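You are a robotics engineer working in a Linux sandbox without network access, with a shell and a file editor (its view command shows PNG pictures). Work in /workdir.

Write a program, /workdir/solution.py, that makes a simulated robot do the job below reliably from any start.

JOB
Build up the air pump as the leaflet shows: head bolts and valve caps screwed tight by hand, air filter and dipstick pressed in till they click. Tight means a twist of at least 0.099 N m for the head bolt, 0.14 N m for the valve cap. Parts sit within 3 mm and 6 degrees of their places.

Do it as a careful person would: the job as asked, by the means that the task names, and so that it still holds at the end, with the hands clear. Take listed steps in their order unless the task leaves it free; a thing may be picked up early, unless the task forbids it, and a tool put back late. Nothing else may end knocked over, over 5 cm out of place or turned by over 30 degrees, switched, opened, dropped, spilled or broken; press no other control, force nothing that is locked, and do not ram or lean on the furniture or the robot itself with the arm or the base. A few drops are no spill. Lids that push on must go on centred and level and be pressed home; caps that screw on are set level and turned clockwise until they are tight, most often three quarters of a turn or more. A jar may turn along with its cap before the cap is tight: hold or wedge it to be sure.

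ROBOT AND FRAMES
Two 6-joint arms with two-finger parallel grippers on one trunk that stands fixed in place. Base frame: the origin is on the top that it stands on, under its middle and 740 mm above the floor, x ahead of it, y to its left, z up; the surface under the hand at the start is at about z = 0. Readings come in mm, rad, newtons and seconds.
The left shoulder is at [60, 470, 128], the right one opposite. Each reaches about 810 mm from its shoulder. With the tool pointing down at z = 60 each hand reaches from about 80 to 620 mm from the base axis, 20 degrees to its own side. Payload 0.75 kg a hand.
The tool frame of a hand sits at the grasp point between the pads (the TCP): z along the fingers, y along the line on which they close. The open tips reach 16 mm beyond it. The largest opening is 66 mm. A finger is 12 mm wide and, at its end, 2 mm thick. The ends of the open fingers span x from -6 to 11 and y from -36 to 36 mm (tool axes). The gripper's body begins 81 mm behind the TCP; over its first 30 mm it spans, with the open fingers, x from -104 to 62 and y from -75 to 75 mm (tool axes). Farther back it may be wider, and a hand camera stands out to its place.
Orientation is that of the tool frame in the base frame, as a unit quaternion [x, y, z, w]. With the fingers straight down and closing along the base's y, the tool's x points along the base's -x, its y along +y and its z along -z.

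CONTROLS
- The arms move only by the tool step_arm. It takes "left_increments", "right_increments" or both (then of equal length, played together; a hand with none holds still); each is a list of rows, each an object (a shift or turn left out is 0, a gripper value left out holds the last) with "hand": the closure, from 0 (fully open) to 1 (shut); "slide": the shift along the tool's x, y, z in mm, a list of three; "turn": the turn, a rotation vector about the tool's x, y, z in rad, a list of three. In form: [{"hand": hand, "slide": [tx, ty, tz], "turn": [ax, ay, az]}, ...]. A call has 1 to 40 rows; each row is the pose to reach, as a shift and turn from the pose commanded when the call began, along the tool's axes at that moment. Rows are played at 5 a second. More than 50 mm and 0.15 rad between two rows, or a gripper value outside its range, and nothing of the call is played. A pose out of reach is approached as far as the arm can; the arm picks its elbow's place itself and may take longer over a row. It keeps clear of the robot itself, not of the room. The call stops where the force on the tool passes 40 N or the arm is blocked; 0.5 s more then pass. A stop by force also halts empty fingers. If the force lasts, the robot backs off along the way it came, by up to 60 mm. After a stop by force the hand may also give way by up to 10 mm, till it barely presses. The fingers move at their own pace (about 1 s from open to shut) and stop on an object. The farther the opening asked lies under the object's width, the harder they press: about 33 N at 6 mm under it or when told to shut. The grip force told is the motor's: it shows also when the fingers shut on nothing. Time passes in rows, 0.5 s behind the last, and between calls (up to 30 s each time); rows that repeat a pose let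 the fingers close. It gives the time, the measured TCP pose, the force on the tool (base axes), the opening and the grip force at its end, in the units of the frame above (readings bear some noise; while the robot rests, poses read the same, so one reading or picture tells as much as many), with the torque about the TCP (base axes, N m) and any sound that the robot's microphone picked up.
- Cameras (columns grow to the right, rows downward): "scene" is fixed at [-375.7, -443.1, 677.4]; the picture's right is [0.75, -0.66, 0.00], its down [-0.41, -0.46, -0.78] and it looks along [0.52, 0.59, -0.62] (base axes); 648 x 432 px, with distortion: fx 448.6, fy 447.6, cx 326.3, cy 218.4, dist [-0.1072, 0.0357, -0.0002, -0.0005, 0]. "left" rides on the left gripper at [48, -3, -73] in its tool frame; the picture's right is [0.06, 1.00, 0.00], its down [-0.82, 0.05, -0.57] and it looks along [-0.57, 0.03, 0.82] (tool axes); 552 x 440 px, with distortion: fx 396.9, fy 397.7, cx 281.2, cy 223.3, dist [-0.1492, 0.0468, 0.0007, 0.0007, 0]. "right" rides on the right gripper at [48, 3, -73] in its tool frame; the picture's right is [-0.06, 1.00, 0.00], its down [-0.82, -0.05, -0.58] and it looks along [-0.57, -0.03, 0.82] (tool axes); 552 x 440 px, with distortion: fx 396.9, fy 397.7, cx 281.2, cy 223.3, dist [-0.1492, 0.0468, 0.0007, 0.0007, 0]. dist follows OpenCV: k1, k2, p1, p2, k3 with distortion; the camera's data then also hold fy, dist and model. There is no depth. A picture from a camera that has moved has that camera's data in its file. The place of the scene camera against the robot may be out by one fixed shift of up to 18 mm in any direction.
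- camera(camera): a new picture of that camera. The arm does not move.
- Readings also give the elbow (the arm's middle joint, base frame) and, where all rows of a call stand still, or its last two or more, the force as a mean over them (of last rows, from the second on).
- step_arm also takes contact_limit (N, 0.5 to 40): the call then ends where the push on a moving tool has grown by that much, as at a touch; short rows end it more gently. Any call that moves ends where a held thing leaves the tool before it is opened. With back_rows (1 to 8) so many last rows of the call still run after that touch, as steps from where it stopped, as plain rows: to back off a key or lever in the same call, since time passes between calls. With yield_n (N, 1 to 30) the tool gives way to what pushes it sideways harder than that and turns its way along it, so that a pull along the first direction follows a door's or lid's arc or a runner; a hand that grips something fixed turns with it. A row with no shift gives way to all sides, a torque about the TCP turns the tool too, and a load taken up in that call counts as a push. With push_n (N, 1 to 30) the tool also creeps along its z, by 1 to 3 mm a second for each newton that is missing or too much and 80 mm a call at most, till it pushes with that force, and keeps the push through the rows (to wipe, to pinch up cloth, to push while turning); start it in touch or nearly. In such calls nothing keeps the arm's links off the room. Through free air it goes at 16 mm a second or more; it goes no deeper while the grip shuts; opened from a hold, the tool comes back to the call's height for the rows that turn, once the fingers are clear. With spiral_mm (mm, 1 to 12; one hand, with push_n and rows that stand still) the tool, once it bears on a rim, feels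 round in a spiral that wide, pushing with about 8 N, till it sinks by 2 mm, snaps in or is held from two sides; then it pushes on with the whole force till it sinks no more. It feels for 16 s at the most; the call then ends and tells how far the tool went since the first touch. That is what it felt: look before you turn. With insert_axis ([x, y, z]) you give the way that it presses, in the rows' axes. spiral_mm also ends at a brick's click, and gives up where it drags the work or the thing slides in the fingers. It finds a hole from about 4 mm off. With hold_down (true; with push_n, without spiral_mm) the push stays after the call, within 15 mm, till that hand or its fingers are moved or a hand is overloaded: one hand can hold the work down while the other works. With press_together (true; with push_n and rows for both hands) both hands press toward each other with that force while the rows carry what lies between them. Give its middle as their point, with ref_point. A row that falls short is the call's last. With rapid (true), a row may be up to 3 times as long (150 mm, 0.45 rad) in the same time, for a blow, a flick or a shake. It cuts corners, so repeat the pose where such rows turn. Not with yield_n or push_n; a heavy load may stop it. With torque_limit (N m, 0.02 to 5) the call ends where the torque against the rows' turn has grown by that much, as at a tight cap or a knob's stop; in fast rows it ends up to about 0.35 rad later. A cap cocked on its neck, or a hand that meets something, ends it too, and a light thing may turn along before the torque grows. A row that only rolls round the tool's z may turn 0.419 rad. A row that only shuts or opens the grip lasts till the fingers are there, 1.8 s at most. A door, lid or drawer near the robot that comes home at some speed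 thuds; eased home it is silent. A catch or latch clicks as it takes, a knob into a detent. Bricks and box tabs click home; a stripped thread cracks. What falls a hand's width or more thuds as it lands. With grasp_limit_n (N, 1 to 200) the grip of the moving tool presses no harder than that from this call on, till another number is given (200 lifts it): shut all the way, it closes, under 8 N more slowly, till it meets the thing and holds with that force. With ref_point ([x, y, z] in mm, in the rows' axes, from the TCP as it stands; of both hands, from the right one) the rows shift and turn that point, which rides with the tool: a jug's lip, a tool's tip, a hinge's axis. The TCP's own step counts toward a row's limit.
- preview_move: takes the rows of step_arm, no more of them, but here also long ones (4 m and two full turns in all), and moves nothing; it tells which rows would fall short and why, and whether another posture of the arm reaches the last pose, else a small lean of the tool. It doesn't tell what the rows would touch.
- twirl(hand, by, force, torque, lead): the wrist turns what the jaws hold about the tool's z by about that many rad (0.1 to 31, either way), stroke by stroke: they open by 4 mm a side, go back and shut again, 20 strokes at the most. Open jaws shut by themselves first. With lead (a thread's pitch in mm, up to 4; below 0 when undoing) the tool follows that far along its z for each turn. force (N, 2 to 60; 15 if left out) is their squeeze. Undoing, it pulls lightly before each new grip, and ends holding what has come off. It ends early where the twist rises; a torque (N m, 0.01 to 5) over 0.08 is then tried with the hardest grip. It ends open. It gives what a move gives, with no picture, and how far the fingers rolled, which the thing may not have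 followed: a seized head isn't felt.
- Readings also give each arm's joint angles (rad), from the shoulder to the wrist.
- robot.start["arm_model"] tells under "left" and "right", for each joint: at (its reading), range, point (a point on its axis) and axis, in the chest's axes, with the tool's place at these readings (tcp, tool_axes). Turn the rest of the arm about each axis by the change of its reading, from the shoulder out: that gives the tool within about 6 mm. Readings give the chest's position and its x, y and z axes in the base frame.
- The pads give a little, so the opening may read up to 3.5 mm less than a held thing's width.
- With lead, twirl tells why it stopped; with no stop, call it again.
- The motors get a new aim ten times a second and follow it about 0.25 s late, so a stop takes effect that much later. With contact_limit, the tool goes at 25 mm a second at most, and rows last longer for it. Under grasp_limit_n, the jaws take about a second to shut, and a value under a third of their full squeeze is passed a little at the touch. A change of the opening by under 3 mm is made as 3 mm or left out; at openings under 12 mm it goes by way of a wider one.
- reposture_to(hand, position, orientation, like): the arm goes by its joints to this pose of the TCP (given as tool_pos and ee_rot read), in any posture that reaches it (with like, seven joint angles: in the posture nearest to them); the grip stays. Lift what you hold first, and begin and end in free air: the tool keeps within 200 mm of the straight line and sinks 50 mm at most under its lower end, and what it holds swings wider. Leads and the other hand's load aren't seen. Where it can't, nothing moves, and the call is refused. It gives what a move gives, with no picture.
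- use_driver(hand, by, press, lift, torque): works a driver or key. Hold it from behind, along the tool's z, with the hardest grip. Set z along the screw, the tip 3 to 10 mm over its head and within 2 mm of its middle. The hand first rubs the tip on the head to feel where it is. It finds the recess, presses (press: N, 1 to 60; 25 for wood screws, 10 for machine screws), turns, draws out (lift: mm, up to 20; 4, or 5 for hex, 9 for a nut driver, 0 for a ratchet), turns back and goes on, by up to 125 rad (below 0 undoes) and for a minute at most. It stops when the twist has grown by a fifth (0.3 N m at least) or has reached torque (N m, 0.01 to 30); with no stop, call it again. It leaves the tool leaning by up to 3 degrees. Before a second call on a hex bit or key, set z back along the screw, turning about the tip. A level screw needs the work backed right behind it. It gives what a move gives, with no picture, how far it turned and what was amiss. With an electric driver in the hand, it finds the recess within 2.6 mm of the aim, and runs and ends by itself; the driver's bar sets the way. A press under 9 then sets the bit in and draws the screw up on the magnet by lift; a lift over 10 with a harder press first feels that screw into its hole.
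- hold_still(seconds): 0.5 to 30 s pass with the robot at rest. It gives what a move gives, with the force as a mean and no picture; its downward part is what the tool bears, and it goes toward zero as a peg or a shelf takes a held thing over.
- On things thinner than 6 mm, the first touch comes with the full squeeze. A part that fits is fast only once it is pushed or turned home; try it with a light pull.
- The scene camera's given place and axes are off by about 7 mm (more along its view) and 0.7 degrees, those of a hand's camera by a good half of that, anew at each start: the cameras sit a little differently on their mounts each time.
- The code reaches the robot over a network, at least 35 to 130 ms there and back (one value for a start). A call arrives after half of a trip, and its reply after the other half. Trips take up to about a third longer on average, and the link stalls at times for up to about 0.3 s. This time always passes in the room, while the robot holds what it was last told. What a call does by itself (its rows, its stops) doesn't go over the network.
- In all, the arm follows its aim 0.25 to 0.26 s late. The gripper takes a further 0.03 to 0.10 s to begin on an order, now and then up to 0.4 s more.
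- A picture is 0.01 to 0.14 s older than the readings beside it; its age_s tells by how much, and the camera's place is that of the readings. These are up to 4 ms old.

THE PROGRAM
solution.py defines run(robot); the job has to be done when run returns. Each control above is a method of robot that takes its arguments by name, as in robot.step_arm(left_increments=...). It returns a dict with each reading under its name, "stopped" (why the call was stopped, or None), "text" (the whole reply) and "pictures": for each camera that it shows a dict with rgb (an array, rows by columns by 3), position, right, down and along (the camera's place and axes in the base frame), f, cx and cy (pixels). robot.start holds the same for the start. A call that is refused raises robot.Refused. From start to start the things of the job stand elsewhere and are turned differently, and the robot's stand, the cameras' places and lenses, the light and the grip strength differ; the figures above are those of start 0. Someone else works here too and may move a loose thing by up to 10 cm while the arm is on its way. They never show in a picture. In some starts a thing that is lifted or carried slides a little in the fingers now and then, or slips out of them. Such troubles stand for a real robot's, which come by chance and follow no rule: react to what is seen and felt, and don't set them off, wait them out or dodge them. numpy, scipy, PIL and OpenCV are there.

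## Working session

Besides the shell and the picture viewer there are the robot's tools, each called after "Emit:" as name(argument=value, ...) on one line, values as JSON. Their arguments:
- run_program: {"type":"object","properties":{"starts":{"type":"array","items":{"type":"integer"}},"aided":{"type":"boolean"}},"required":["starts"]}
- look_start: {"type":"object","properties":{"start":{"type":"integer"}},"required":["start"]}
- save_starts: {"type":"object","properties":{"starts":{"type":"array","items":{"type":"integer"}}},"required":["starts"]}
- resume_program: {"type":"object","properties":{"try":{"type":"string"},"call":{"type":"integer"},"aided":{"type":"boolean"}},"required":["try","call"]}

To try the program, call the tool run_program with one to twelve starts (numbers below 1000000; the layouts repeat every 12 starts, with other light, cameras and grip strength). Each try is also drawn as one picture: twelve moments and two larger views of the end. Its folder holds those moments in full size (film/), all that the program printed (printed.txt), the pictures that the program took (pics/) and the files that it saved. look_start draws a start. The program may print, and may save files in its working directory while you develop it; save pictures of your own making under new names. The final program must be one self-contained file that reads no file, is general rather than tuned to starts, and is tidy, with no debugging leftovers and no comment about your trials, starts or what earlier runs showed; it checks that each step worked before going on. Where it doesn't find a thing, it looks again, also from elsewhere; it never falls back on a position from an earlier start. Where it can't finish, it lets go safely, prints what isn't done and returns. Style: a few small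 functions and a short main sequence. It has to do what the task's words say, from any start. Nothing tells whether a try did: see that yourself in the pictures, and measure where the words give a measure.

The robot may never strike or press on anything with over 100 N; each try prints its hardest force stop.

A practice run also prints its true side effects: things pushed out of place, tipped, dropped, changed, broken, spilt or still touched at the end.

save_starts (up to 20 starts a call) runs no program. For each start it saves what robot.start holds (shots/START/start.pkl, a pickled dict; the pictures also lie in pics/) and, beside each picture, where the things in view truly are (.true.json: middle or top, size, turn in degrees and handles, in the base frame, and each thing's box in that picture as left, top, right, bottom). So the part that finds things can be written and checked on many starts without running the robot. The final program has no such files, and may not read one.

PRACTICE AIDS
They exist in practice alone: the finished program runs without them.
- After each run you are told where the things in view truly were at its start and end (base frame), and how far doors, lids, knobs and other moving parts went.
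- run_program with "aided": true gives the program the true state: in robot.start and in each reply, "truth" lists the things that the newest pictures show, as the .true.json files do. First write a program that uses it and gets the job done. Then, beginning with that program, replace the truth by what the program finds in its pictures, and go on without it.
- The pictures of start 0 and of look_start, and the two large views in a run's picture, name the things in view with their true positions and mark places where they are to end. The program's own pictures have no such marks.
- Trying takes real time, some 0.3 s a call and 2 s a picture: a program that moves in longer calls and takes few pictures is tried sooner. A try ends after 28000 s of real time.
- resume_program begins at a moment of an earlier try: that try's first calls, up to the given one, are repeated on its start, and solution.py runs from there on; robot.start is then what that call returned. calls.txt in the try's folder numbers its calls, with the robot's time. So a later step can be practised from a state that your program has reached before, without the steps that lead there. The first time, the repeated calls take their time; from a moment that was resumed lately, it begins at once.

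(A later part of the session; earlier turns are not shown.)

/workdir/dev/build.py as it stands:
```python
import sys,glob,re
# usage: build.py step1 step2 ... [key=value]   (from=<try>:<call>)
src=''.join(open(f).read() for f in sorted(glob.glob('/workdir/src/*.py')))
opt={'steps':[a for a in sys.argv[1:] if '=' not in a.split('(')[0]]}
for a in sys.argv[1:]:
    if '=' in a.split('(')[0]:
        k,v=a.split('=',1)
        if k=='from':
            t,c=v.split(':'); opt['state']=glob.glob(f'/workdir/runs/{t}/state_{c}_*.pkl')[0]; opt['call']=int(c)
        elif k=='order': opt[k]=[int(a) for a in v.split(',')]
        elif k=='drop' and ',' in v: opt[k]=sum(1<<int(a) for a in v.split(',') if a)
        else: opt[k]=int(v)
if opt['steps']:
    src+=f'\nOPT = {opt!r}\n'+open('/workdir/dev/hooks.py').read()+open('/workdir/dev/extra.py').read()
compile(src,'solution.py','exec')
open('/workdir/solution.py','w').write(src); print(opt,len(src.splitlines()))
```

```bash
cd /workdir; python3 dev/build.py all clock=6000; df -h /workdir | tail -1; du -sh runs
```

```text
{'steps': ['all'], 'clock': 6000} 1881
/dev/vda        252G  7.8G   74G  10% /
6.1G	runs
```

Emit:
run_program(starts=[36,37,38,39,40,41,42,43,44,45,46,47])

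```text
start 36: the program ran to its end; ended at 2529 s after 2018 calls; force stops 1, the hardest at 40 N; side effects: none; picture: runs/046_start36/film.png
truly, at the start (base frame, mm): piston middle [0.0, 104.0, 17.0], turned -96.0 degrees; piston pin middle [25.0, -100.0, 21.0], turned 1.0 degrees; cylinder barrel middle [24.0, 270.0, 28.0], turned -77.0 degrees; cylinder head middle [148.0, 226.0, 14.0], turned -98.0 degrees; brass valve middle [27.0, -173.0, 7.0], turned -67.0 degrees; valve spring middle [75.0, -56.0, 8.0], turned -68.0 degrees; brass valve middle [103.0, -141.0, 7.0], turned -115.0 degrees; valve spring middle [48.0, -248.0, 8.0], turned -115.0 degrees; head bolt middle [210.0, -131.0, 57.0], turned -90.0 degrees; head bolt middle [210.0, -167.0, 57.0], turned -90.0 degrees; head bolt middle [210.0, -203.0, 57.0], turned -90.0 degrees; head bolt middle [210.0, -239.0, 57.0], turned -90.0 degrees; valve cap middle [244.0, -33.0, 11.0], turned -55.0 degrees; valve cap middle [120.0, -198.0, 11.0], turned -68.0 degrees; air filter middle [220.0, 336.0, 50.0], turned -90.0 degrees; dipstick middle [220.0, 274.0, 26.0], turned -90.0 degrees
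truly, at the end (base frame, mm): cylinder barrel middle [155.0, 53.0, 86.0], turned -89.0 degrees; cylinder head middle [156.0, 53.0, 122.0], turned -89.0 degrees; head bolt middle [134.0, 31.0, 98.0], turned -32.0 degrees; head bolt middle [133.0, 75.0, 98.0], turned 89.0 degrees; head bolt middle [178.0, 31.0, 98.0], turned 50.0 degrees; valve cap middle [156.0, 5.0, 140.0], turned -78.0 degrees; valve cap middle [155.0, 101.0, 140.0], turned -57.0 degrees; air filter middle [156.0, 53.0, 148.0], turned -133.0 degrees; dipstick middle [108.0, 52.0, 34.0], turned -40.0 degrees; silicone spray can middle [543.0, 495.0, 100.0], turned -84.0 degrees; leaflet middle [430.0, 133.0, 133.0], turned -85.0 degrees; wood block middle [542.0, -428.0, 20.0], turned -87.0 degrees; grease tin middle [545.0, -300.0, 30.0], turned -85.0 degrees; crankcase middle [147.0, 53.0, 46.0], turned -89.0 degrees; carton middle [543.0, 613.0, 20.0], turned -87.0 degrees
[153] fit_piston: the piston has slipped out
[2018] The pump is built up.

start 37: the program ran to its end; ended at 2069 s after 1602 calls; force stops 0; side effects: none; picture: runs/046_start37/film.png
truly, at the start (base frame, mm): piston middle [42.0, 112.0, 17.0], turned -60.0 degrees; piston pin middle [25.0, -100.0, 21.0], turned 1.0 degrees; cylinder barrel middle [12.0, 293.0, 28.0], turned -80.0 degrees; cylinder head middle [134.0, 206.0, 14.0], turned -96.0 degrees; brass valve middle [138.0, -248.0, 7.0], turned -97.0 degrees; valve spring middle [145.0, -107.0, 8.0], turned -125.0 degrees; brass valve middle [-7.0, -262.0, 7.0], turned -84.0 degrees; valve spring middle [-9.0, -183.0, 8.0], turned -92.0 degrees; head bolt middle [210.0, -131.0, 57.0], turned -90.0 degrees; head bolt middle [210.0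, -167.0, 57.0], turned -90.0 degrees; head bolt middle [210.0, -203.0, 57.0], turned -90.0 degrees; head bolt middle [210.0, -239.0, 57.0], turned -90.0 degrees; valve cap middle [98.0, -99.0, 11.0], turned -107.0 degrees; valve cap middle [245.0, -46.0, 11.0], turned -88.0 degrees; air filter middle [220.0, 336.0, 50.0], turned -90.0 degrees; dipstick middle [220.0, 274.0, 26.0], turned -90.0 degrees
truly, at the end (base frame, mm): piston middle [155.0, 50.0, 82.0], turned -90.0 degrees; cylinder barrel middle [16.0, 169.0, 28.0], turned -60.0 degrees; cylinder head middle [134.0, 206.0, 14.0], turned -96.0 degrees; brass valve middle [138.0, -248.0, 7.0], turned -97.0 degrees; valve spring middle [145.0, -107.0, 8.0], turned -125.0 degrees; brass valve middle [-7.0, -262.0, 7.0], turned -84.0 degrees; valve spring middle [-9.0, -183.0, 8.0], turned -92.0 degrees; head bolt middle [210.0, -131.0, 57.0], turned -90.0 degrees; head bolt middle [210.0, -167.0, 57.0], turned -90.0 degrees; head bolt middle [210.0, -203.0, 57.0], turned -90.0 degrees; head bolt middle [210.0, -239.0, 57.0], turned -90.0 degrees; valve cap middle [98.0, -99.0, 11.0], turned -107.0 degrees; valve cap middle [245.0, -46.0, 11.0], turned -88.0 degrees; air filter middle [220.0, 336.0, 50.0], turned -90.0 degrees; dipstick middle [220.0, 274.0, 26.0], turned -90.0 degrees; silicone spray can middle [543.0, 495.0, 100.0], turned -84.0 degrees
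[467] fit_barrel: the barrel does not go in
[666] fit_barrel: the barrel does not go in
[862] fit_barrel: the barrel does not go in
[1059] fit_barrel: the barrel does not go in
[1248] fit_barrel: the barrel does not go in
[1443] fit_barrel: the barrel does not go in
[1507] fit_barrel: the barrel has slipped out
[1598] fit_barrel: the barrel's dowels do not show
[1602] Not done: fit_barrel, fit_head, set_bolt, set_bolt, set_bolt, set_bolt, screw_bolt, screw_bolt, screw_bolt, screw_bolt, fit_valve, fit_valve, fit_spring, fit_spring, set_cap, set_cap, screw_cap, screw_cap, fit_filter, fit_dipstick

start 38: the program ran to its end; ended at 2618 s after 2130 calls; force stops 0; side effects: none; picture: runs/046_start38/film.png
truly, at the start (base frame, mm): piston middle [-1.0, 138.0, 17.0], turned -125.0 degrees; piston pin middle [25.0, -100.0, 21.0], turned 1.0 degrees; cylinder barrel middle [15.0, 258.0, 28.0], turned -60.0 degrees; cylinder head middle [123.0, 240.0, 14.0], turned -83.0 degrees; brass valve middle [-12.0, -78.0, 7.0], turned -104.0 degrees; valve spring middle [16.0, -180.0, 8.0], turned -72.0 degrees; brass valve middle [94.0, -87.0, 7.0], turned -104.0 degrees; valve spring middle [-29.0, -154.0, 8.0], turned -87.0 degrees; head bolt middle [210.0, -131.0, 57.0], turned -90.0 degrees; head bolt middle [210.0, -167.0, 57.0], turned -90.0 degrees; head bolt middle [210.0, -203.0, 57.0], turned -90.0 degrees; head bolt middle [210.0, -239.0, 57.0], turned -90.0 degrees; valve cap middle [164.0, -50.0, 11.0], turned -107.0 degrees; valve cap middle [141.0, -201.0, 11.0], turned -111.0 degrees; air filter middle [220.0, 336.0, 50.0], turned -90.0 degrees; dipstick middle [220.0, 274.0, 26.0], turned -90.0 degrees
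truly, at the end (base frame, mm): cylinder barrel middle [156.0, 44.0, 86.0], turned -90.0 degrees; cylinder head middle [156.0, 45.0, 122.0], turned 90.0 degrees; head bolt middle [134.0, 22.0, 98.0], turned -31.0 degrees; head bolt middle [134.0, 66.0, 98.0], turned 88.0 degrees; head bolt middle [178.0, 22.0, 98.0], turned -67.0 degrees; valve cap middle [156.0, 93.0, 140.0], turned -131.0 degrees; valve cap middle [157.0, -3.0, 140.0], turned -101.0 degrees; air filter middle [156.0, 45.0, 148.0], turned -135.0 degrees; dipstick middle [109.0, 44.0, 34.0], turned -40.0 degrees; silicone spray can middle [543.0, 495.0, 100.0], turned -84.0 degrees; wood block middle [542.0, -428.0, 20.0], turned -87.0 degrees; grease tin middle [545.0, -300.0, 30.0], turned -85.0 degrees; crankcase middle [148.0, 45.0, 46.0], turned -90.0 degrees; carton middle [543.0, 613.0, 20.0], turned -87.0 degrees
[553] fit_head: the head does not go in
[1586] fit_spring: the valve spring is not where it was
[2130] The pump is built up.

start 39: the program ran to its end; ended at 4967 s after 3155 calls; force stops 0; side effects: none; picture: runs/046_start39/film.png
truly, at the start (base frame, mm): piston middle [12.0, 99.0, 17.0], turned -102.0 degrees; piston pin middle [25.0, -100.0, 21.0], turned 1.0 degrees; cylinder barrel middle [12.0, 280.0, 28.0], turned -105.0 degrees; cylinder head middle [133.0, 206.0, 14.0], turned -83.0 degrees; brass valve middle [-15.0, -128.0, 7.0], turned -74.0 degrees; valve spring middle [25.0, -186.0, 8.0], turned -105.0 degrees; brass valve middle [126.0, -284.0, 7.0], turned -114.0 degrees; head bolt middle [210.0, -131.0, 57.0], turned -90.0 degrees; head bolt middle [210.0, -167.0, 57.0], turned -90.0 degrees; head bolt middle [210.0, -203.0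, 57.0], turned -90.0 degrees; head bolt middle [210.0, -239.0, 57.0], turned -90.0 degrees; valve cap middle [246.0, -27.0, 11.0], turned -97.0 degrees; valve cap middle [156.0, -151.0, 11.0], turned -87.0 degrees; air filter middle [220.0, 336.0, 50.0], turned -90.0 degrees; dipstick middle [220.0, 274.0, 26.0], turned -90.0 degrees; leaflet middle [439.0, 27.0, 133.0], turned -77.0 degrees
truly, at the end (base frame, mm): cylinder barrel middle [155.0, 50.0, 86.0], turned -90.0 degrees; cylinder head middle [155.0, 50.0, 122.0], turned -90.0 degrees; brass valve middle [-15.0, -128.0, 7.0], turned -74.0 degrees; valve spring middle [25.0, -186.0, 8.0], turned -105.0 degrees; brass valve middle [124.0, -295.0, 7.0], turned -104.0 degrees; head bolt middle [177.0, 72.0, 106.0], turned 71.0 degrees; head bolt middle [133.0, 72.0, 106.0], turned -2.0 degrees; head bolt middle [115.0, -282.0, 6.0], turned 31.0 degrees; head bolt middle [133.0, 28.0, 106.0], turned -70.0 degrees; valve cap middle [156.0, -151.0, 11.0], turned -87.0 degrees; air filter middle [220.0, 336.0, 50.0], turned -90.0 degrees; dipstick middle [220.0, 274.0, 26.0], turned -90.0 degrees; silicone spray can middle [543.0, 495.0, 100.0], turned -84.0 degrees; wood block middle [542.0, -428.0, 20.0], turned -87.0 degrees; grease tin middle [545.0, -300.0, 30.0], turned -85.0 degrees; crankcase middle [147.0, 50.0, 46.0], turned -90.0 degrees
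[654] set_bolt: the head bolt does not sit right
[690] set_bolt: the right hand finds no clear way
[854] set_bolt: the head bolt does not go in
[903] set_bolt: the right hand finds no clear way
[1009] set_bolt: the head bolt is not where it was
[1091] set_bolt: the head bolt is not where it was
[1393] set_bolt: the head bolt lay awkwardly
[1408] set_bolt: the head bolt is not where it was
[1727] set_bolt: not found: head bolt
[2008] set_bolt: the left hand was stopped on its way
[2102] set_bolt: the head bolt is not where it was
[2516] set_bolt: not found: head bolt
[2895] set_bolt: not found: head bolt
[3097] set_bolt: no hand has room to take the head bolt
[3111] set_bolt: no hand has room to take the head bolt
[3125] set_bolt: no hand has room to take the head bolt
[3139] set_bolt: no hand has room to take the head bolt
[3153] set_bolt: no hand has room to take the head bolt
[3155] Not done: set_bolt, screw_bolt, screw_bolt, screw_bolt, screw_bolt, fit_valve, fit_valve, fit_spring, fit_spring, set_cap, set_cap, screw_cap, screw_cap, fit_filter, fit_dipstick

start 40: the program ran to its end; ended at 2728 s after 2139 calls; force stops 0; side effects: none; picture: runs/046_start40/film.png
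truly, at the start (base frame, mm): piston middle [13.0, 221.0, 17.0], turned -71.0 degrees; piston pin middle [25.0, -100.0, 21.0], turned 1.0 degrees; cylinder barrel middle [25.0, 309.0, 28.0], turned -107.0 degrees; cylinder head middle [109.0, 264.0, 14.0], turned -91.0 degrees; brass valve middle [-17.0, -173.0, 7.0], turned -64.0 degrees; valve spring middle [-36.0, -74.0, 8.0], turned -71.0 degrees; brass valve middle [127.0, -260.0, 7.0], turned -71.0 degrees; valve spring middle [31.0, -226.0, 8.0], turned -65.0 degrees; head bolt middle [210.0, -131.0, 57.0], turned -90.0 degrees; head bolt middle [210.0, -167.0, 57.0], turned -90.0 degrees; head bolt middle [210.0, -203.0, 57.0], turned -90.0 degrees; head bolt middle [210.0, -239.0, 57.0], turned -90.0 degrees; valve cap middle [203.0, -52.0, 11.0], turned -75.0 degrees; valve cap middle [147.0, -129.0, 11.0], turned -100.0 degrees; air filter middle [220.0, 336.0, 50.0], turned -90.0 degrees; dipstick middle [220.0, 274.0, 26.0], turned -90.0 degrees
truly, at the end (base frame, mm): cylinder barrel middle [154.0, 51.0, 86.0], turned -90.0 degrees; cylinder head middle [155.0, 51.0, 122.0], turned -90.0 degrees; head bolt middle [132.0, 29.0, 98.0], turned -51.0 degrees; head bolt middle [132.0, 73.0, 98.0], turned 87.0 degrees; head bolt middle [176.0, 29.0, 98.0], turned 127.0 degrees; valve cap middle [154.0, 3.0, 140.0], turned 23.0 degrees; valve cap middle [155.0, 99.0, 140.0], turned -91.0 degrees; air filter middle [155.0, 51.0, 148.0], turned -134.0 degrees; dipstick middle [107.0, 50.0, 34.0], turned -28.0 degrees; silicone spray can middle [543.0, 495.0, 100.0], turned -84.0 degrees; wood block middle [542.0, -428.0, 20.0], turned -87.0 degrees; grease tin middle [545.0, -300.0, 30.0], turned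 -85.0 degrees; crankcase middle [146.0, 51.0, 46.0], turned -90.0 degrees; carton middle [543.0, 613.0, 20.0], turned -87.0 degrees
[758] set_bolt: the head bolt has slipped out
[1514] fit_spring: the valve spring lay awkwardly
[2139] The pump is built up.

start 41: the program ran to its end; ended at 2467 s after 1941 calls; force stops 0; side effects: none; picture: runs/046_start41/film.png
truly, at the start (base frame, mm): piston middle [35.0, 173.0, 17.0], turned -91.0 degrees; piston pin middle [25.0, -100.0, 21.0], turned 1.0 degrees; cylinder barrel middle [12.0, 263.0, 28.0], turned -75.0 degrees; cylinder head middle [118.0, 221.0, 14.0], turned -95.0 degrees; brass valve middle [-49.0, -113.0, 7.0], turned -124.0 degrees; valve spring middle [27.0, -192.0, 8.0], turned -75.0 degrees; brass valve middle [104.0, -244.0, 7.0], turned -72.0 degrees; valve spring middle [137.0, -281.0, 8.0], turned -103.0 degrees; head bolt middle [210.0, -131.0, 57.0], turned -90.0 degrees; head bolt middle [210.0, -167.0, 57.0], turned -90.0 degrees; head bolt middle [210.0, -203.0, 57.0], turned -90.0 degrees; head bolt middle [210.0, -239.0, 57.0], turned -90.0 degrees; valve cap middle [255.0, -46.0, 11.0], turned -115.0 degrees; valve cap middle [152.0, -86.0, 11.0], turned -98.0 degrees; air filter middle [220.0, 336.0, 50.0], turned -90.0 degrees; dipstick middle [220.0, 274.0, 26.0], turned -90.0 degrees
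truly, at the end (base frame, mm): cylinder barrel middle [154.0, 50.0, 86.0], turned -91.0 degrees; cylinder head middle [154.0, 50.0, 122.0], turned -91.0 degrees; head bolt middle [133.0, 73.0, 98.0], turned 0.0 degrees; head bolt middle [132.0, 29.0, 98.0], turned -48.0 degrees; head bolt middle [176.0, 28.0, 98.0], turned -74.0 degrees; valve cap middle [153.0, 2.0, 140.0], turned -91.0 degrees; valve cap middle [155.0, 98.0, 140.0], turned -93.0 degrees; air filter middle [154.0, 50.0, 148.0], turned -136.0 degrees; dipstick middle [107.0, 51.0, 34.0], turned -42.0 degrees; silicone spray can middle [543.0, 495.0, 100.0], turned -84.0 degrees; wood block middle [542.0, -428.0, 20.0], turned -87.0 degrees; grease tin middle [545.0, -300.0, 30.0], turned -85.0 degrees; leaflet middle [446.0, 98.0, 133.0], turned -85.0 degrees; crankcase middle [146.0, 51.0, 46.0], turned -91.0 degrees; carton middle [543.0, 613.0, 20.0], turned -87.0 degrees
[1260] fit_valve: the valve lay awkwardly
[1941] The pump is built up.

start 42: the program ran to its end; ended at 1592 s after 1073 calls; force stops 0; side effects: none; picture: runs/046_start42/film.png
truly, at the start (base frame, mm): piston middle [25.0, 89.0, 17.0], turned -109.0 degrees; piston pin middle [25.0, -100.0, 21.0], turned 1.0 degrees; cylinder barrel middle [-28.0, 274.0, 28.0], turned -83.0 degrees; cylinder head middle [146.0, 224.0, 14.0], turned -96.0 degrees; brass valve middle [55.0, -139.0, 7.0], turned -101.0 degrees; valve spring middle [69.0, -100.0, 8.0], turned -118.0 degrees; brass valve middle [131.0, -248.0, 7.0], turned -123.0 degrees; head bolt middle [210.0, -131.0, 57.0], turned -90.0 degrees; head bolt middle [210.0, -167.0, 57.0], turned -90.0 degrees; head bolt middle [210.0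, -203.0, 57.0], turned -90.0 degrees; head bolt middle [210.0, -239.0, 57.0], turned -90.0 degrees; valve cap middle [112.0, -103.0, 11.0], turned -95.0 degrees; valve cap middle [107.0, -192.0, 11.0], turned -102.0 degrees; air filter middle [220.0, 336.0, 50.0], turned -90.0 degrees; dipstick middle [220.0, 274.0, 26.0], turned -90.0 degrees; leaflet middle [387.0, 4.0, 133.0], turned -98.0 degrees
truly, at the end (base frame, mm): cylinder barrel middle [155.0, 50.0, 86.0], turned -90.0 degrees; cylinder head middle [155.0, 50.0, 122.0], turned -90.0 degrees; brass valve middle [55.0, -139.0, 7.0], turned -101.0 degrees; valve spring middle [69.0, -100.0, 8.0], turned -118.0 degrees; brass valve middle [131.0, -248.0, 7.0], turned -123.0 degrees; head bolt middle [177.0, 72.0, 106.0], turned 146.0 degrees; head bolt middle [239.0, -164.0, 6.0], turned 93.0 degrees; head bolt middle [133.0, 72.0, 106.0], turned 129.0 degrees; head bolt middle [133.0, 28.0, 106.0], turned -50.0 degrees; valve cap middle [112.0, -103.0, 11.0], turned -95.0 degrees; valve cap middle [107.0, -192.0, 11.0], turned -102.0 degrees; air filter middle [220.0, 336.0, 50.0], turned -90.0 degrees; dipstick middle [220.0, 274.0, 26.0], turned -90.0 degrees; silicone spray can middle [543.0, 495.0, 100.0], turned -84.0 degrees; wood block middle [542.0, -428.0, 20.0], turned -87.0 degrees; grease tin middle [545.0, -300.0, 30.0], turned -85.0 degrees
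[647] set_bolt: the right hand finds no clear way
[813] set_bolt: the head bolt does not go in
[919] set_bolt: the head bolt is not where it was
[999] set_bolt: no hand has room to take the head bolt
[1011] set_bolt: no hand has room to take the head bolt
[1023] set_bolt: no hand has room to take the head bolt
[1035] set_bolt: no hand has room to take the head bolt
[1047] set_bolt: no hand has room to take the head bolt
[1059] set_bolt: no hand has room to take the head bolt
[1071] set_bolt: no hand has room to take the head bolt
[1073] Not done: set_bolt, screw_bolt, screw_bolt, screw_bolt, screw_bolt, fit_valve, fit_valve, fit_spring, fit_spring, set_cap, set_cap, screw_cap, screw_cap, fit_filter, fit_dipstick

start 43: the program ran to its end; ended at 2262 s after 1844 calls; force stops 0; side effects: none; picture: runs/046_start43/film.png
truly, at the start (base frame, mm): piston middle [35.0, 137.0, 17.0], turned -90.0 degrees; piston pin middle [25.0, -100.0, 21.0], turned 1.0 degrees; cylinder barrel middle [18.0, 247.0, 28.0], turned -91.0 degrees; cylinder head middle [148.0, 238.0, 14.0], turned -94.0 degrees; brass valve middle [8.0, -162.0, 7.0], turned -101.0 degrees; valve spring middle [32.0, -210.0, 8.0], turned -92.0 degrees; brass valve middle [108.0, -304.0, 7.0], turned -124.0 degrees; valve spring middle [-12.0, -234.0, 8.0], turned -93.0 degrees; head bolt middle [210.0, -131.0, 57.0], turned -90.0 degrees; head bolt middle [210.0, -167.0, 57.0], turned -90.0 degrees; head bolt middle [210.0, -203.0, 57.0], turned -90.0 degrees; head bolt middle [210.0, -239.0, 57.0], turned -90.0 degrees; valve cap middle [154.0, -67.0, 11.0], turned -52.0 degrees; valve cap middle [139.0, -161.0, 11.0], turned -78.0 degrees; air filter middle [220.0,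 336.0, 50.0], turned -90.0 degrees; dipstick middle [220.0, 274.0, 26.0], turned -90.0 degrees
truly, at the end (base frame, mm): cylinder barrel middle [155.0, 54.0, 86.0], turned -89.0 degrees; cylinder head middle [155.0, 53.0, 122.0], turned -89.0 degrees; head bolt middle [133.0, 31.0, 98.0], turned -65.0 degrees; head bolt middle [177.0, 32.0, 98.0], turned -73.0 degrees; head bolt middle [177.0, 76.0, 98.0], turned 88.0 degrees; head bolt middle [133.0, 75.0, 98.0], turned 86.0 degrees; valve cap middle [154.0, 101.0, 140.0], turned -41.0 degrees; valve cap middle [156.0, 5.0, 140.0], turned -68.0 degrees; air filter middle [155.0, 53.0, 148.0], turned -134.0 degrees; dipstick middle [108.0, 53.0, 34.0], turned -17.0 degrees; silicone spray can middle [543.0, 495.0, 100.0], turned -84.0 degrees; wood block middle [542.0, -428.0, 20.0], turned -87.0 degrees; grease tin middle [545.0, -300.0, 30.0], turned -85.0 degrees; crankcase middle [147.0, 54.0, 46.0], turned -89.0 degrees; carton middle [543.0, 613.0, 20.0], turned -87.0 degrees; leaflet middle [382.0, 19.0, 133.0], turned -79.0 degrees
[1844] The pump is built up.

start 44: the program ran to its end; ended at 2544 s after 2064 calls; force stops 1, the hardest at 40 N; side effects: none; picture: runs/046_start44/film.png
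truly, at the start (base frame, mm): piston middle [43.0, 136.0, 17.0], turned -105.0 degrees; piston pin middle [25.0, -100.0, 21.0], turned 1.0 degrees; cylinder barrel middle [42.0, 276.0, 28.0], turned -84.0 degrees; cylinder head middle [137.0, 233.0, 14.0], turned -94.0 degrees; brass valve middle [-37.0, -109.0, 7.0], turned -93.0 degrees; valve spring middle [88.0, -169.0, 8.0], turned -88.0 degrees; brass valve middle [8.0, -152.0, 7.0], turned -118.0 degrees; valve spring middle [45.0, -237.0, 8.0], turned -61.0 degrees; head bolt middle [210.0, -131.0, 57.0], turned -90.0 degrees; head bolt middle [210.0, -167.0, 57.0], turned -90.0 degrees; head bolt middle [210.0, -203.0, 57.0], turned -90.0 degrees; head bolt middle [210.0, -239.0, 57.0], turned -90.0 degrees; valve cap middle [123.0, -127.0, 11.0], turned -74.0 degrees; valve cap middle [116.0, -221.0, 11.0], turned -91.0 degrees; air filter middle [220.0, 336.0, 50.0], turned -90.0 degrees; dipstick middle [220.0, 274.0, 26.0], turned -90.0 degrees
truly, at the end (base frame, mm): cylinder barrel middle [156.0, 50.0, 86.0], turned -91.0 degrees; cylinder head middle [156.0, 50.0, 122.0], turned -92.0 degrees; head bolt middle [135.0, 72.0, 98.0], turned 87.0 degrees; head bolt middle [134.0, 28.0, 98.0], turned -100.0 degrees; head bolt middle [178.0, 28.0, 98.0], turned -86.0 degrees; valve cap middle [158.0, 98.0, 140.0], turned -68.0 degrees; valve cap middle [155.0, 2.0, 140.0], turned -90.0 degrees; air filter middle [156.0, 50.0, 148.0], turned -137.0 degrees; dipstick middle [109.0, 51.0, 34.0], turned -42.0 degrees; silicone spray can middle [543.0, 495.0, 100.0], turned -84.0 degrees; leaflet middle [395.0, 103.0, 133.0], turned -96.0 degrees; wood block middle [542.0, -428.0, 20.0], turned -87.0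 degrees; grease tin middle [545.0, -300.0, 30.0], turned -85.0 degrees; crankcase middle [148.0, 51.0, 46.0], turned -91.0 degrees; carton middle [543.0, 613.0, 20.0], turned -87.0 degrees
[1351] fit_valve: the valve does not go in
[2064] The pump is built up.

start 45: the program ran to its end; ended at 1894 s after 1522 calls; force stops 0; side effects: none; picture: runs/046_start45/film.png
truly, at the start (base frame, mm): piston middle [17.0, 156.0, 17.0], turned -62.0 degrees; piston pin middle [25.0, -100.0, 21.0], turned 1.0 degrees; cylinder barrel middle [33.0, 245.0, 28.0], turned -95.0 degrees; cylinder head middle [123.0, 259.0, 14.0], turned -85.0 degrees; brass valve middle [103.0, -210.0, 7.0], turned -86.0 degrees; valve spring middle [83.0, -144.0, 8.0], turned -106.0 degrees; brass valve middle [123.0, -302.0, 7.0], turned -87.0 degrees; valve spring middle [17.0, -227.0, 8.0], turned -83.0 degrees; head bolt middle [210.0, -131.0, 57.0], turned -90.0 degrees; head bolt middle [210.0, -167.0, 57.0], turned -90.0 degrees; head bolt middle [210.0, -203.0, 57.0], turned -90.0 degrees; head bolt middle [210.0, -239.0, 57.0], turned -90.0 degrees; valve cap middle [168.0, -50.0, 11.0], turned -102.0 degrees; valve cap middle [75.0, -84.0, 11.0], turned -106.0 degrees; air filter middle [220.0, 336.0, 50.0], turned -90.0 degrees; dipstick middle [220.0, 274.0, 26.0], turned -90.0 degrees
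truly, at the end (base frame, mm): cylinder barrel middle [155.0, 50.0, 86.0], turned -90.0 degrees; cylinder head middle [155.0, 50.0, 122.0], turned -90.0 degrees; brass valve middle [103.0, -210.0, 7.0], turned -86.0 degrees; valve spring middle [83.0, -144.0, 8.0], turned -106.0 degrees; brass valve middle [123.0, -302.0, 7.0], turned -87.0 degrees; valve spring middle [17.0, -227.0, 8.0], turned -83.0 degrees; head bolt middle [126.0, -136.0, 5.0], turned 145.0 degrees; head bolt middle [167.0, -165.0, 5.0], turned 156.0 degrees; head bolt middle [188.0, -265.0, 6.0], turned -90.0 degrees; head bolt middle [176.0, -110.0, 5.0], turned 145.0 degrees; valve cap middle [168.0, -50.0, 11.0], turned -102.0 degrees; valve cap middle [75.0, -84.0, 11.0], turned -106.0 degrees; air filter middle [220.0, 336.0, 50.0], turned -90.0 degrees; dipstick middle [220.0, 274.0, 26.0], turned -90.0 degrees; silicone spray can middle [543.0, 495.0, 100.0], turned -84.0 degrees; wood block middle [542.0, -428.0, 20.0], turned -87.0 degrees
[241] start_pin: the piston pin has slipped out
[709] set_bolt: the head bolt does not go in
[878] set_bolt: the head bolt does not go in
[1055] set_bolt: the head bolt does not go in
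[1234] set_bolt: the head bolt does not go in
[1268] set_bolt: the head bolt is not where it was
[1354] set_bolt: the head bolt is not where it was
[1436] set_bolt: the head bolt is not where it was
[1518] set_bolt: the head bolt is not where it was
[1522] Not done: set_bolt, set_bolt, set_bolt, set_bolt, screw_bolt, screw_bolt, screw_bolt, screw_bolt, fit_valve, fit_valve, fit_spring, fit_spring, set_cap, set_cap, screw_cap, screw_cap, fit_filter, fit_dipstick

start 46: the program ran to its end; ended at 2156 s after 1823 calls; force stops 0; side effects: none; picture: runs/046_start46/film.png
truly, at the start (base frame, mm): piston middle [17.0, 200.0, 17.0], turned -59.0 degrees; piston pin middle [25.0, -100.0, 21.0], turned 1.0 degrees; cylinder barrel middle [12.0, 298.0, 28.0], turned -59.0 degrees; cylinder head middle [123.0, 209.0, 14.0], turned -96.0 degrees; brass valve middle [62.0, -54.0, 7.0], turned -82.0 degrees; valve spring middle [-20.0, -118.0, 8.0], turned -128.0 degrees; brass valve middle [134.0, -251.0, 7.0], turned -102.0 degrees; valve spring middle [34.0, -253.0, 8.0], turned -94.0 degrees; head bolt middle [210.0, -131.0, 57.0], turned -90.0 degrees; head bolt middle [210.0, -167.0, 57.0], turned -90.0 degrees; head bolt middle [210.0, -203.0, 57.0], turned -90.0 degrees; head bolt middle [210.0, -239.0, 57.0], turned -90.0 degrees; valve cap middle [91.0, -112.0, 11.0], turned -90.0 degrees; valve cap middle [144.0, -117.0, 11.0], turned -68.0 degrees; air filter middle [220.0, 336.0, 50.0], turned -90.0 degrees; dipstick middle [220.0, 274.0, 26.0], turned -90.0 degrees
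truly, at the end (base frame, mm): piston middle [155.0, 50.0, 83.0], turned -90.0 degrees; cylinder barrel middle [16.0, 300.0, 28.0], turned -60.0 degrees; cylinder head middle [123.0, 209.0, 14.0], turned -96.0 degrees; brass valve middle [62.0, -54.0, 7.0], turned -82.0 degrees; valve spring middle [-20.0, -118.0, 8.0], turned -128.0 degrees; brass valve middle [134.0, -251.0, 7.0], turned -102.0 degrees; valve spring middle [34.0, -253.0, 8.0], turned -94.0 degrees; head bolt middle [210.0, -131.0, 57.0], turned -90.0 degrees; head bolt middle [210.0, -167.0, 57.0], turned -90.0 degrees; head bolt middle [210.0, -203.0, 57.0], turned -90.0 degrees; head bolt middle [210.0, -239.0, 57.0], turned -90.0 degrees; valve cap middle [91.0, -112.0, 11.0], turned -90.0 degrees; valve cap middle [144.0, -117.0, 11.0], turned -68.0 degrees; air filter middle [220.0, 336.0, 50.0], turned -90.0 degrees; dipstick middle [220.0, 274.0, 26.0], turned -90.0 degrees; silicone spray can middle [543.0, 495.0, 100.0], turned -84.0 degrees
[471] fit_barrel: the barrel does not go in
[663] fit_barrel: the barrel does not go in
[862] fit_barrel: the barrel does not go in
[1043] fit_barrel: the barrel does not go in
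[1238] fit_barrel: the barrel does not go in
[1421] fit_barrel: the barrel does not go in
[1617] fit_barrel: the barrel does not go in
[1797] fit_barrel: the barrel does not go in
[1823] Not done: fit_barrel, fit_head, set_bolt, set_bolt, set_bolt, set_bolt, screw_bolt, screw_bolt, screw_bolt, screw_bolt, fit_valve, fit_valve, fit_spring, fit_spring, set_cap, set_cap, screw_cap, screw_cap, fit_filter, fit_dipstick

start 47: the program ran to its end; ended at 2120 s after 1817 calls; force stops 0; side effects: none; picture: runs/046_start47/film.png
truly, at the start (base frame, mm): piston middle [24.0, 106.0, 17.0], turned -114.0 degrees; piston pin middle [25.0, -200.0, 21.0], turned 1.0 degrees; cylinder barrel middle [125.0, 235.0, 28.0], turned -61.0 degrees; cylinder head middle [132.0, 112.0, 14.0], turned -98.0 degrees; brass valve middle [-6.0, -265.0, 7.0], turned -57.0 degrees; valve spring middle [-51.0, -257.0, 8.0], turned -102.0 degrees; brass valve middle [56.0, -235.0, 7.0], turned -114.0 degrees; valve spring middle [12.0, -342.0, 8.0], turned -73.0 degrees; head bolt middle [210.0, -231.0, 57.0], turned -90.0 degrees; head bolt middle [210.0, -267.0, 57.0], turned -90.0 degrees; head bolt middle [210.0, -303.0, 57.0], turned -90.0 degrees; head bolt middle [210.0, -339.0, 57.0], turned -90.0 degrees; valve cap middle [119.0, -204.0, 11.0], turned -81.0 degrees; valve cap middle [145.0, -288.0, 11.0], turned -89.0 degrees; air filter middle [220.0, 236.0, 50.0], turned -90.0 degrees; dipstick middle [220.0, 174.0, 26.0], turned -90.0 degrees
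truly, at the end (base frame, mm): piston middle [155.0, -51.0, 83.0], turned -90.0 degrees; cylinder barrel middle [120.0, 225.0, 28.0], turned -59.0 degrees; cylinder head middle [132.0, 112.0, 14.0], turned -98.0 degrees; brass valve middle [-6.0, -265.0, 7.0], turned -57.0 degrees; valve spring middle [-51.0, -257.0, 8.0], turned -102.0 degrees; brass valve middle [56.0, -235.0, 7.0], turned -114.0 degrees; valve spring middle [12.0, -342.0, 8.0], turned -73.0 degrees; head bolt middle [210.0, -231.0, 57.0], turned -90.0 degrees; head bolt middle [210.0, -267.0, 57.0], turned -90.0 degrees; head bolt middle [210.0, -303.0, 57.0], turned -90.0 degrees; head bolt middle [210.0, -339.0, 57.0], turned -90.0 degrees; valve cap middle [119.0, -204.0, 11.0], turned -81.0 degrees; valve cap middle [145.0, -288.0, 11.0], turned -89.0 degrees; air filter middle [220.0, 236.0, 50.0], turned -92.0 degrees; dipstick middle [220.0, 174.0, 26.0], turned -90.0 degrees; silicone spray can middle [543.0, 395.0, 100.0], turned -84.0 degrees
[462] fit_barrel: the barrel does not go in
[653] fit_barrel: the barrel does not go in
[841] fit_barrel: the barrel does not go in
[1026] fit_barrel: the barrel does not go in
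[1220] fit_barrel: the barrel does not go in
[1408] fit_barrel: the barrel does not go in
[1604] fit_barrel: the barrel does not go in
[1793] fit_barrel: the barrel does not go in
[1817] Not done: fit_barrel, fit_head, set_bolt, set_bolt, set_bolt, set_bolt, screw_bolt, screw_bolt, screw_bolt, screw_bolt, fit_valve, fit_valve, fit_spring, fit_spring, set_cap, set_cap, screw_cap, screw_cap, fit_filter, fit_dipstick
```

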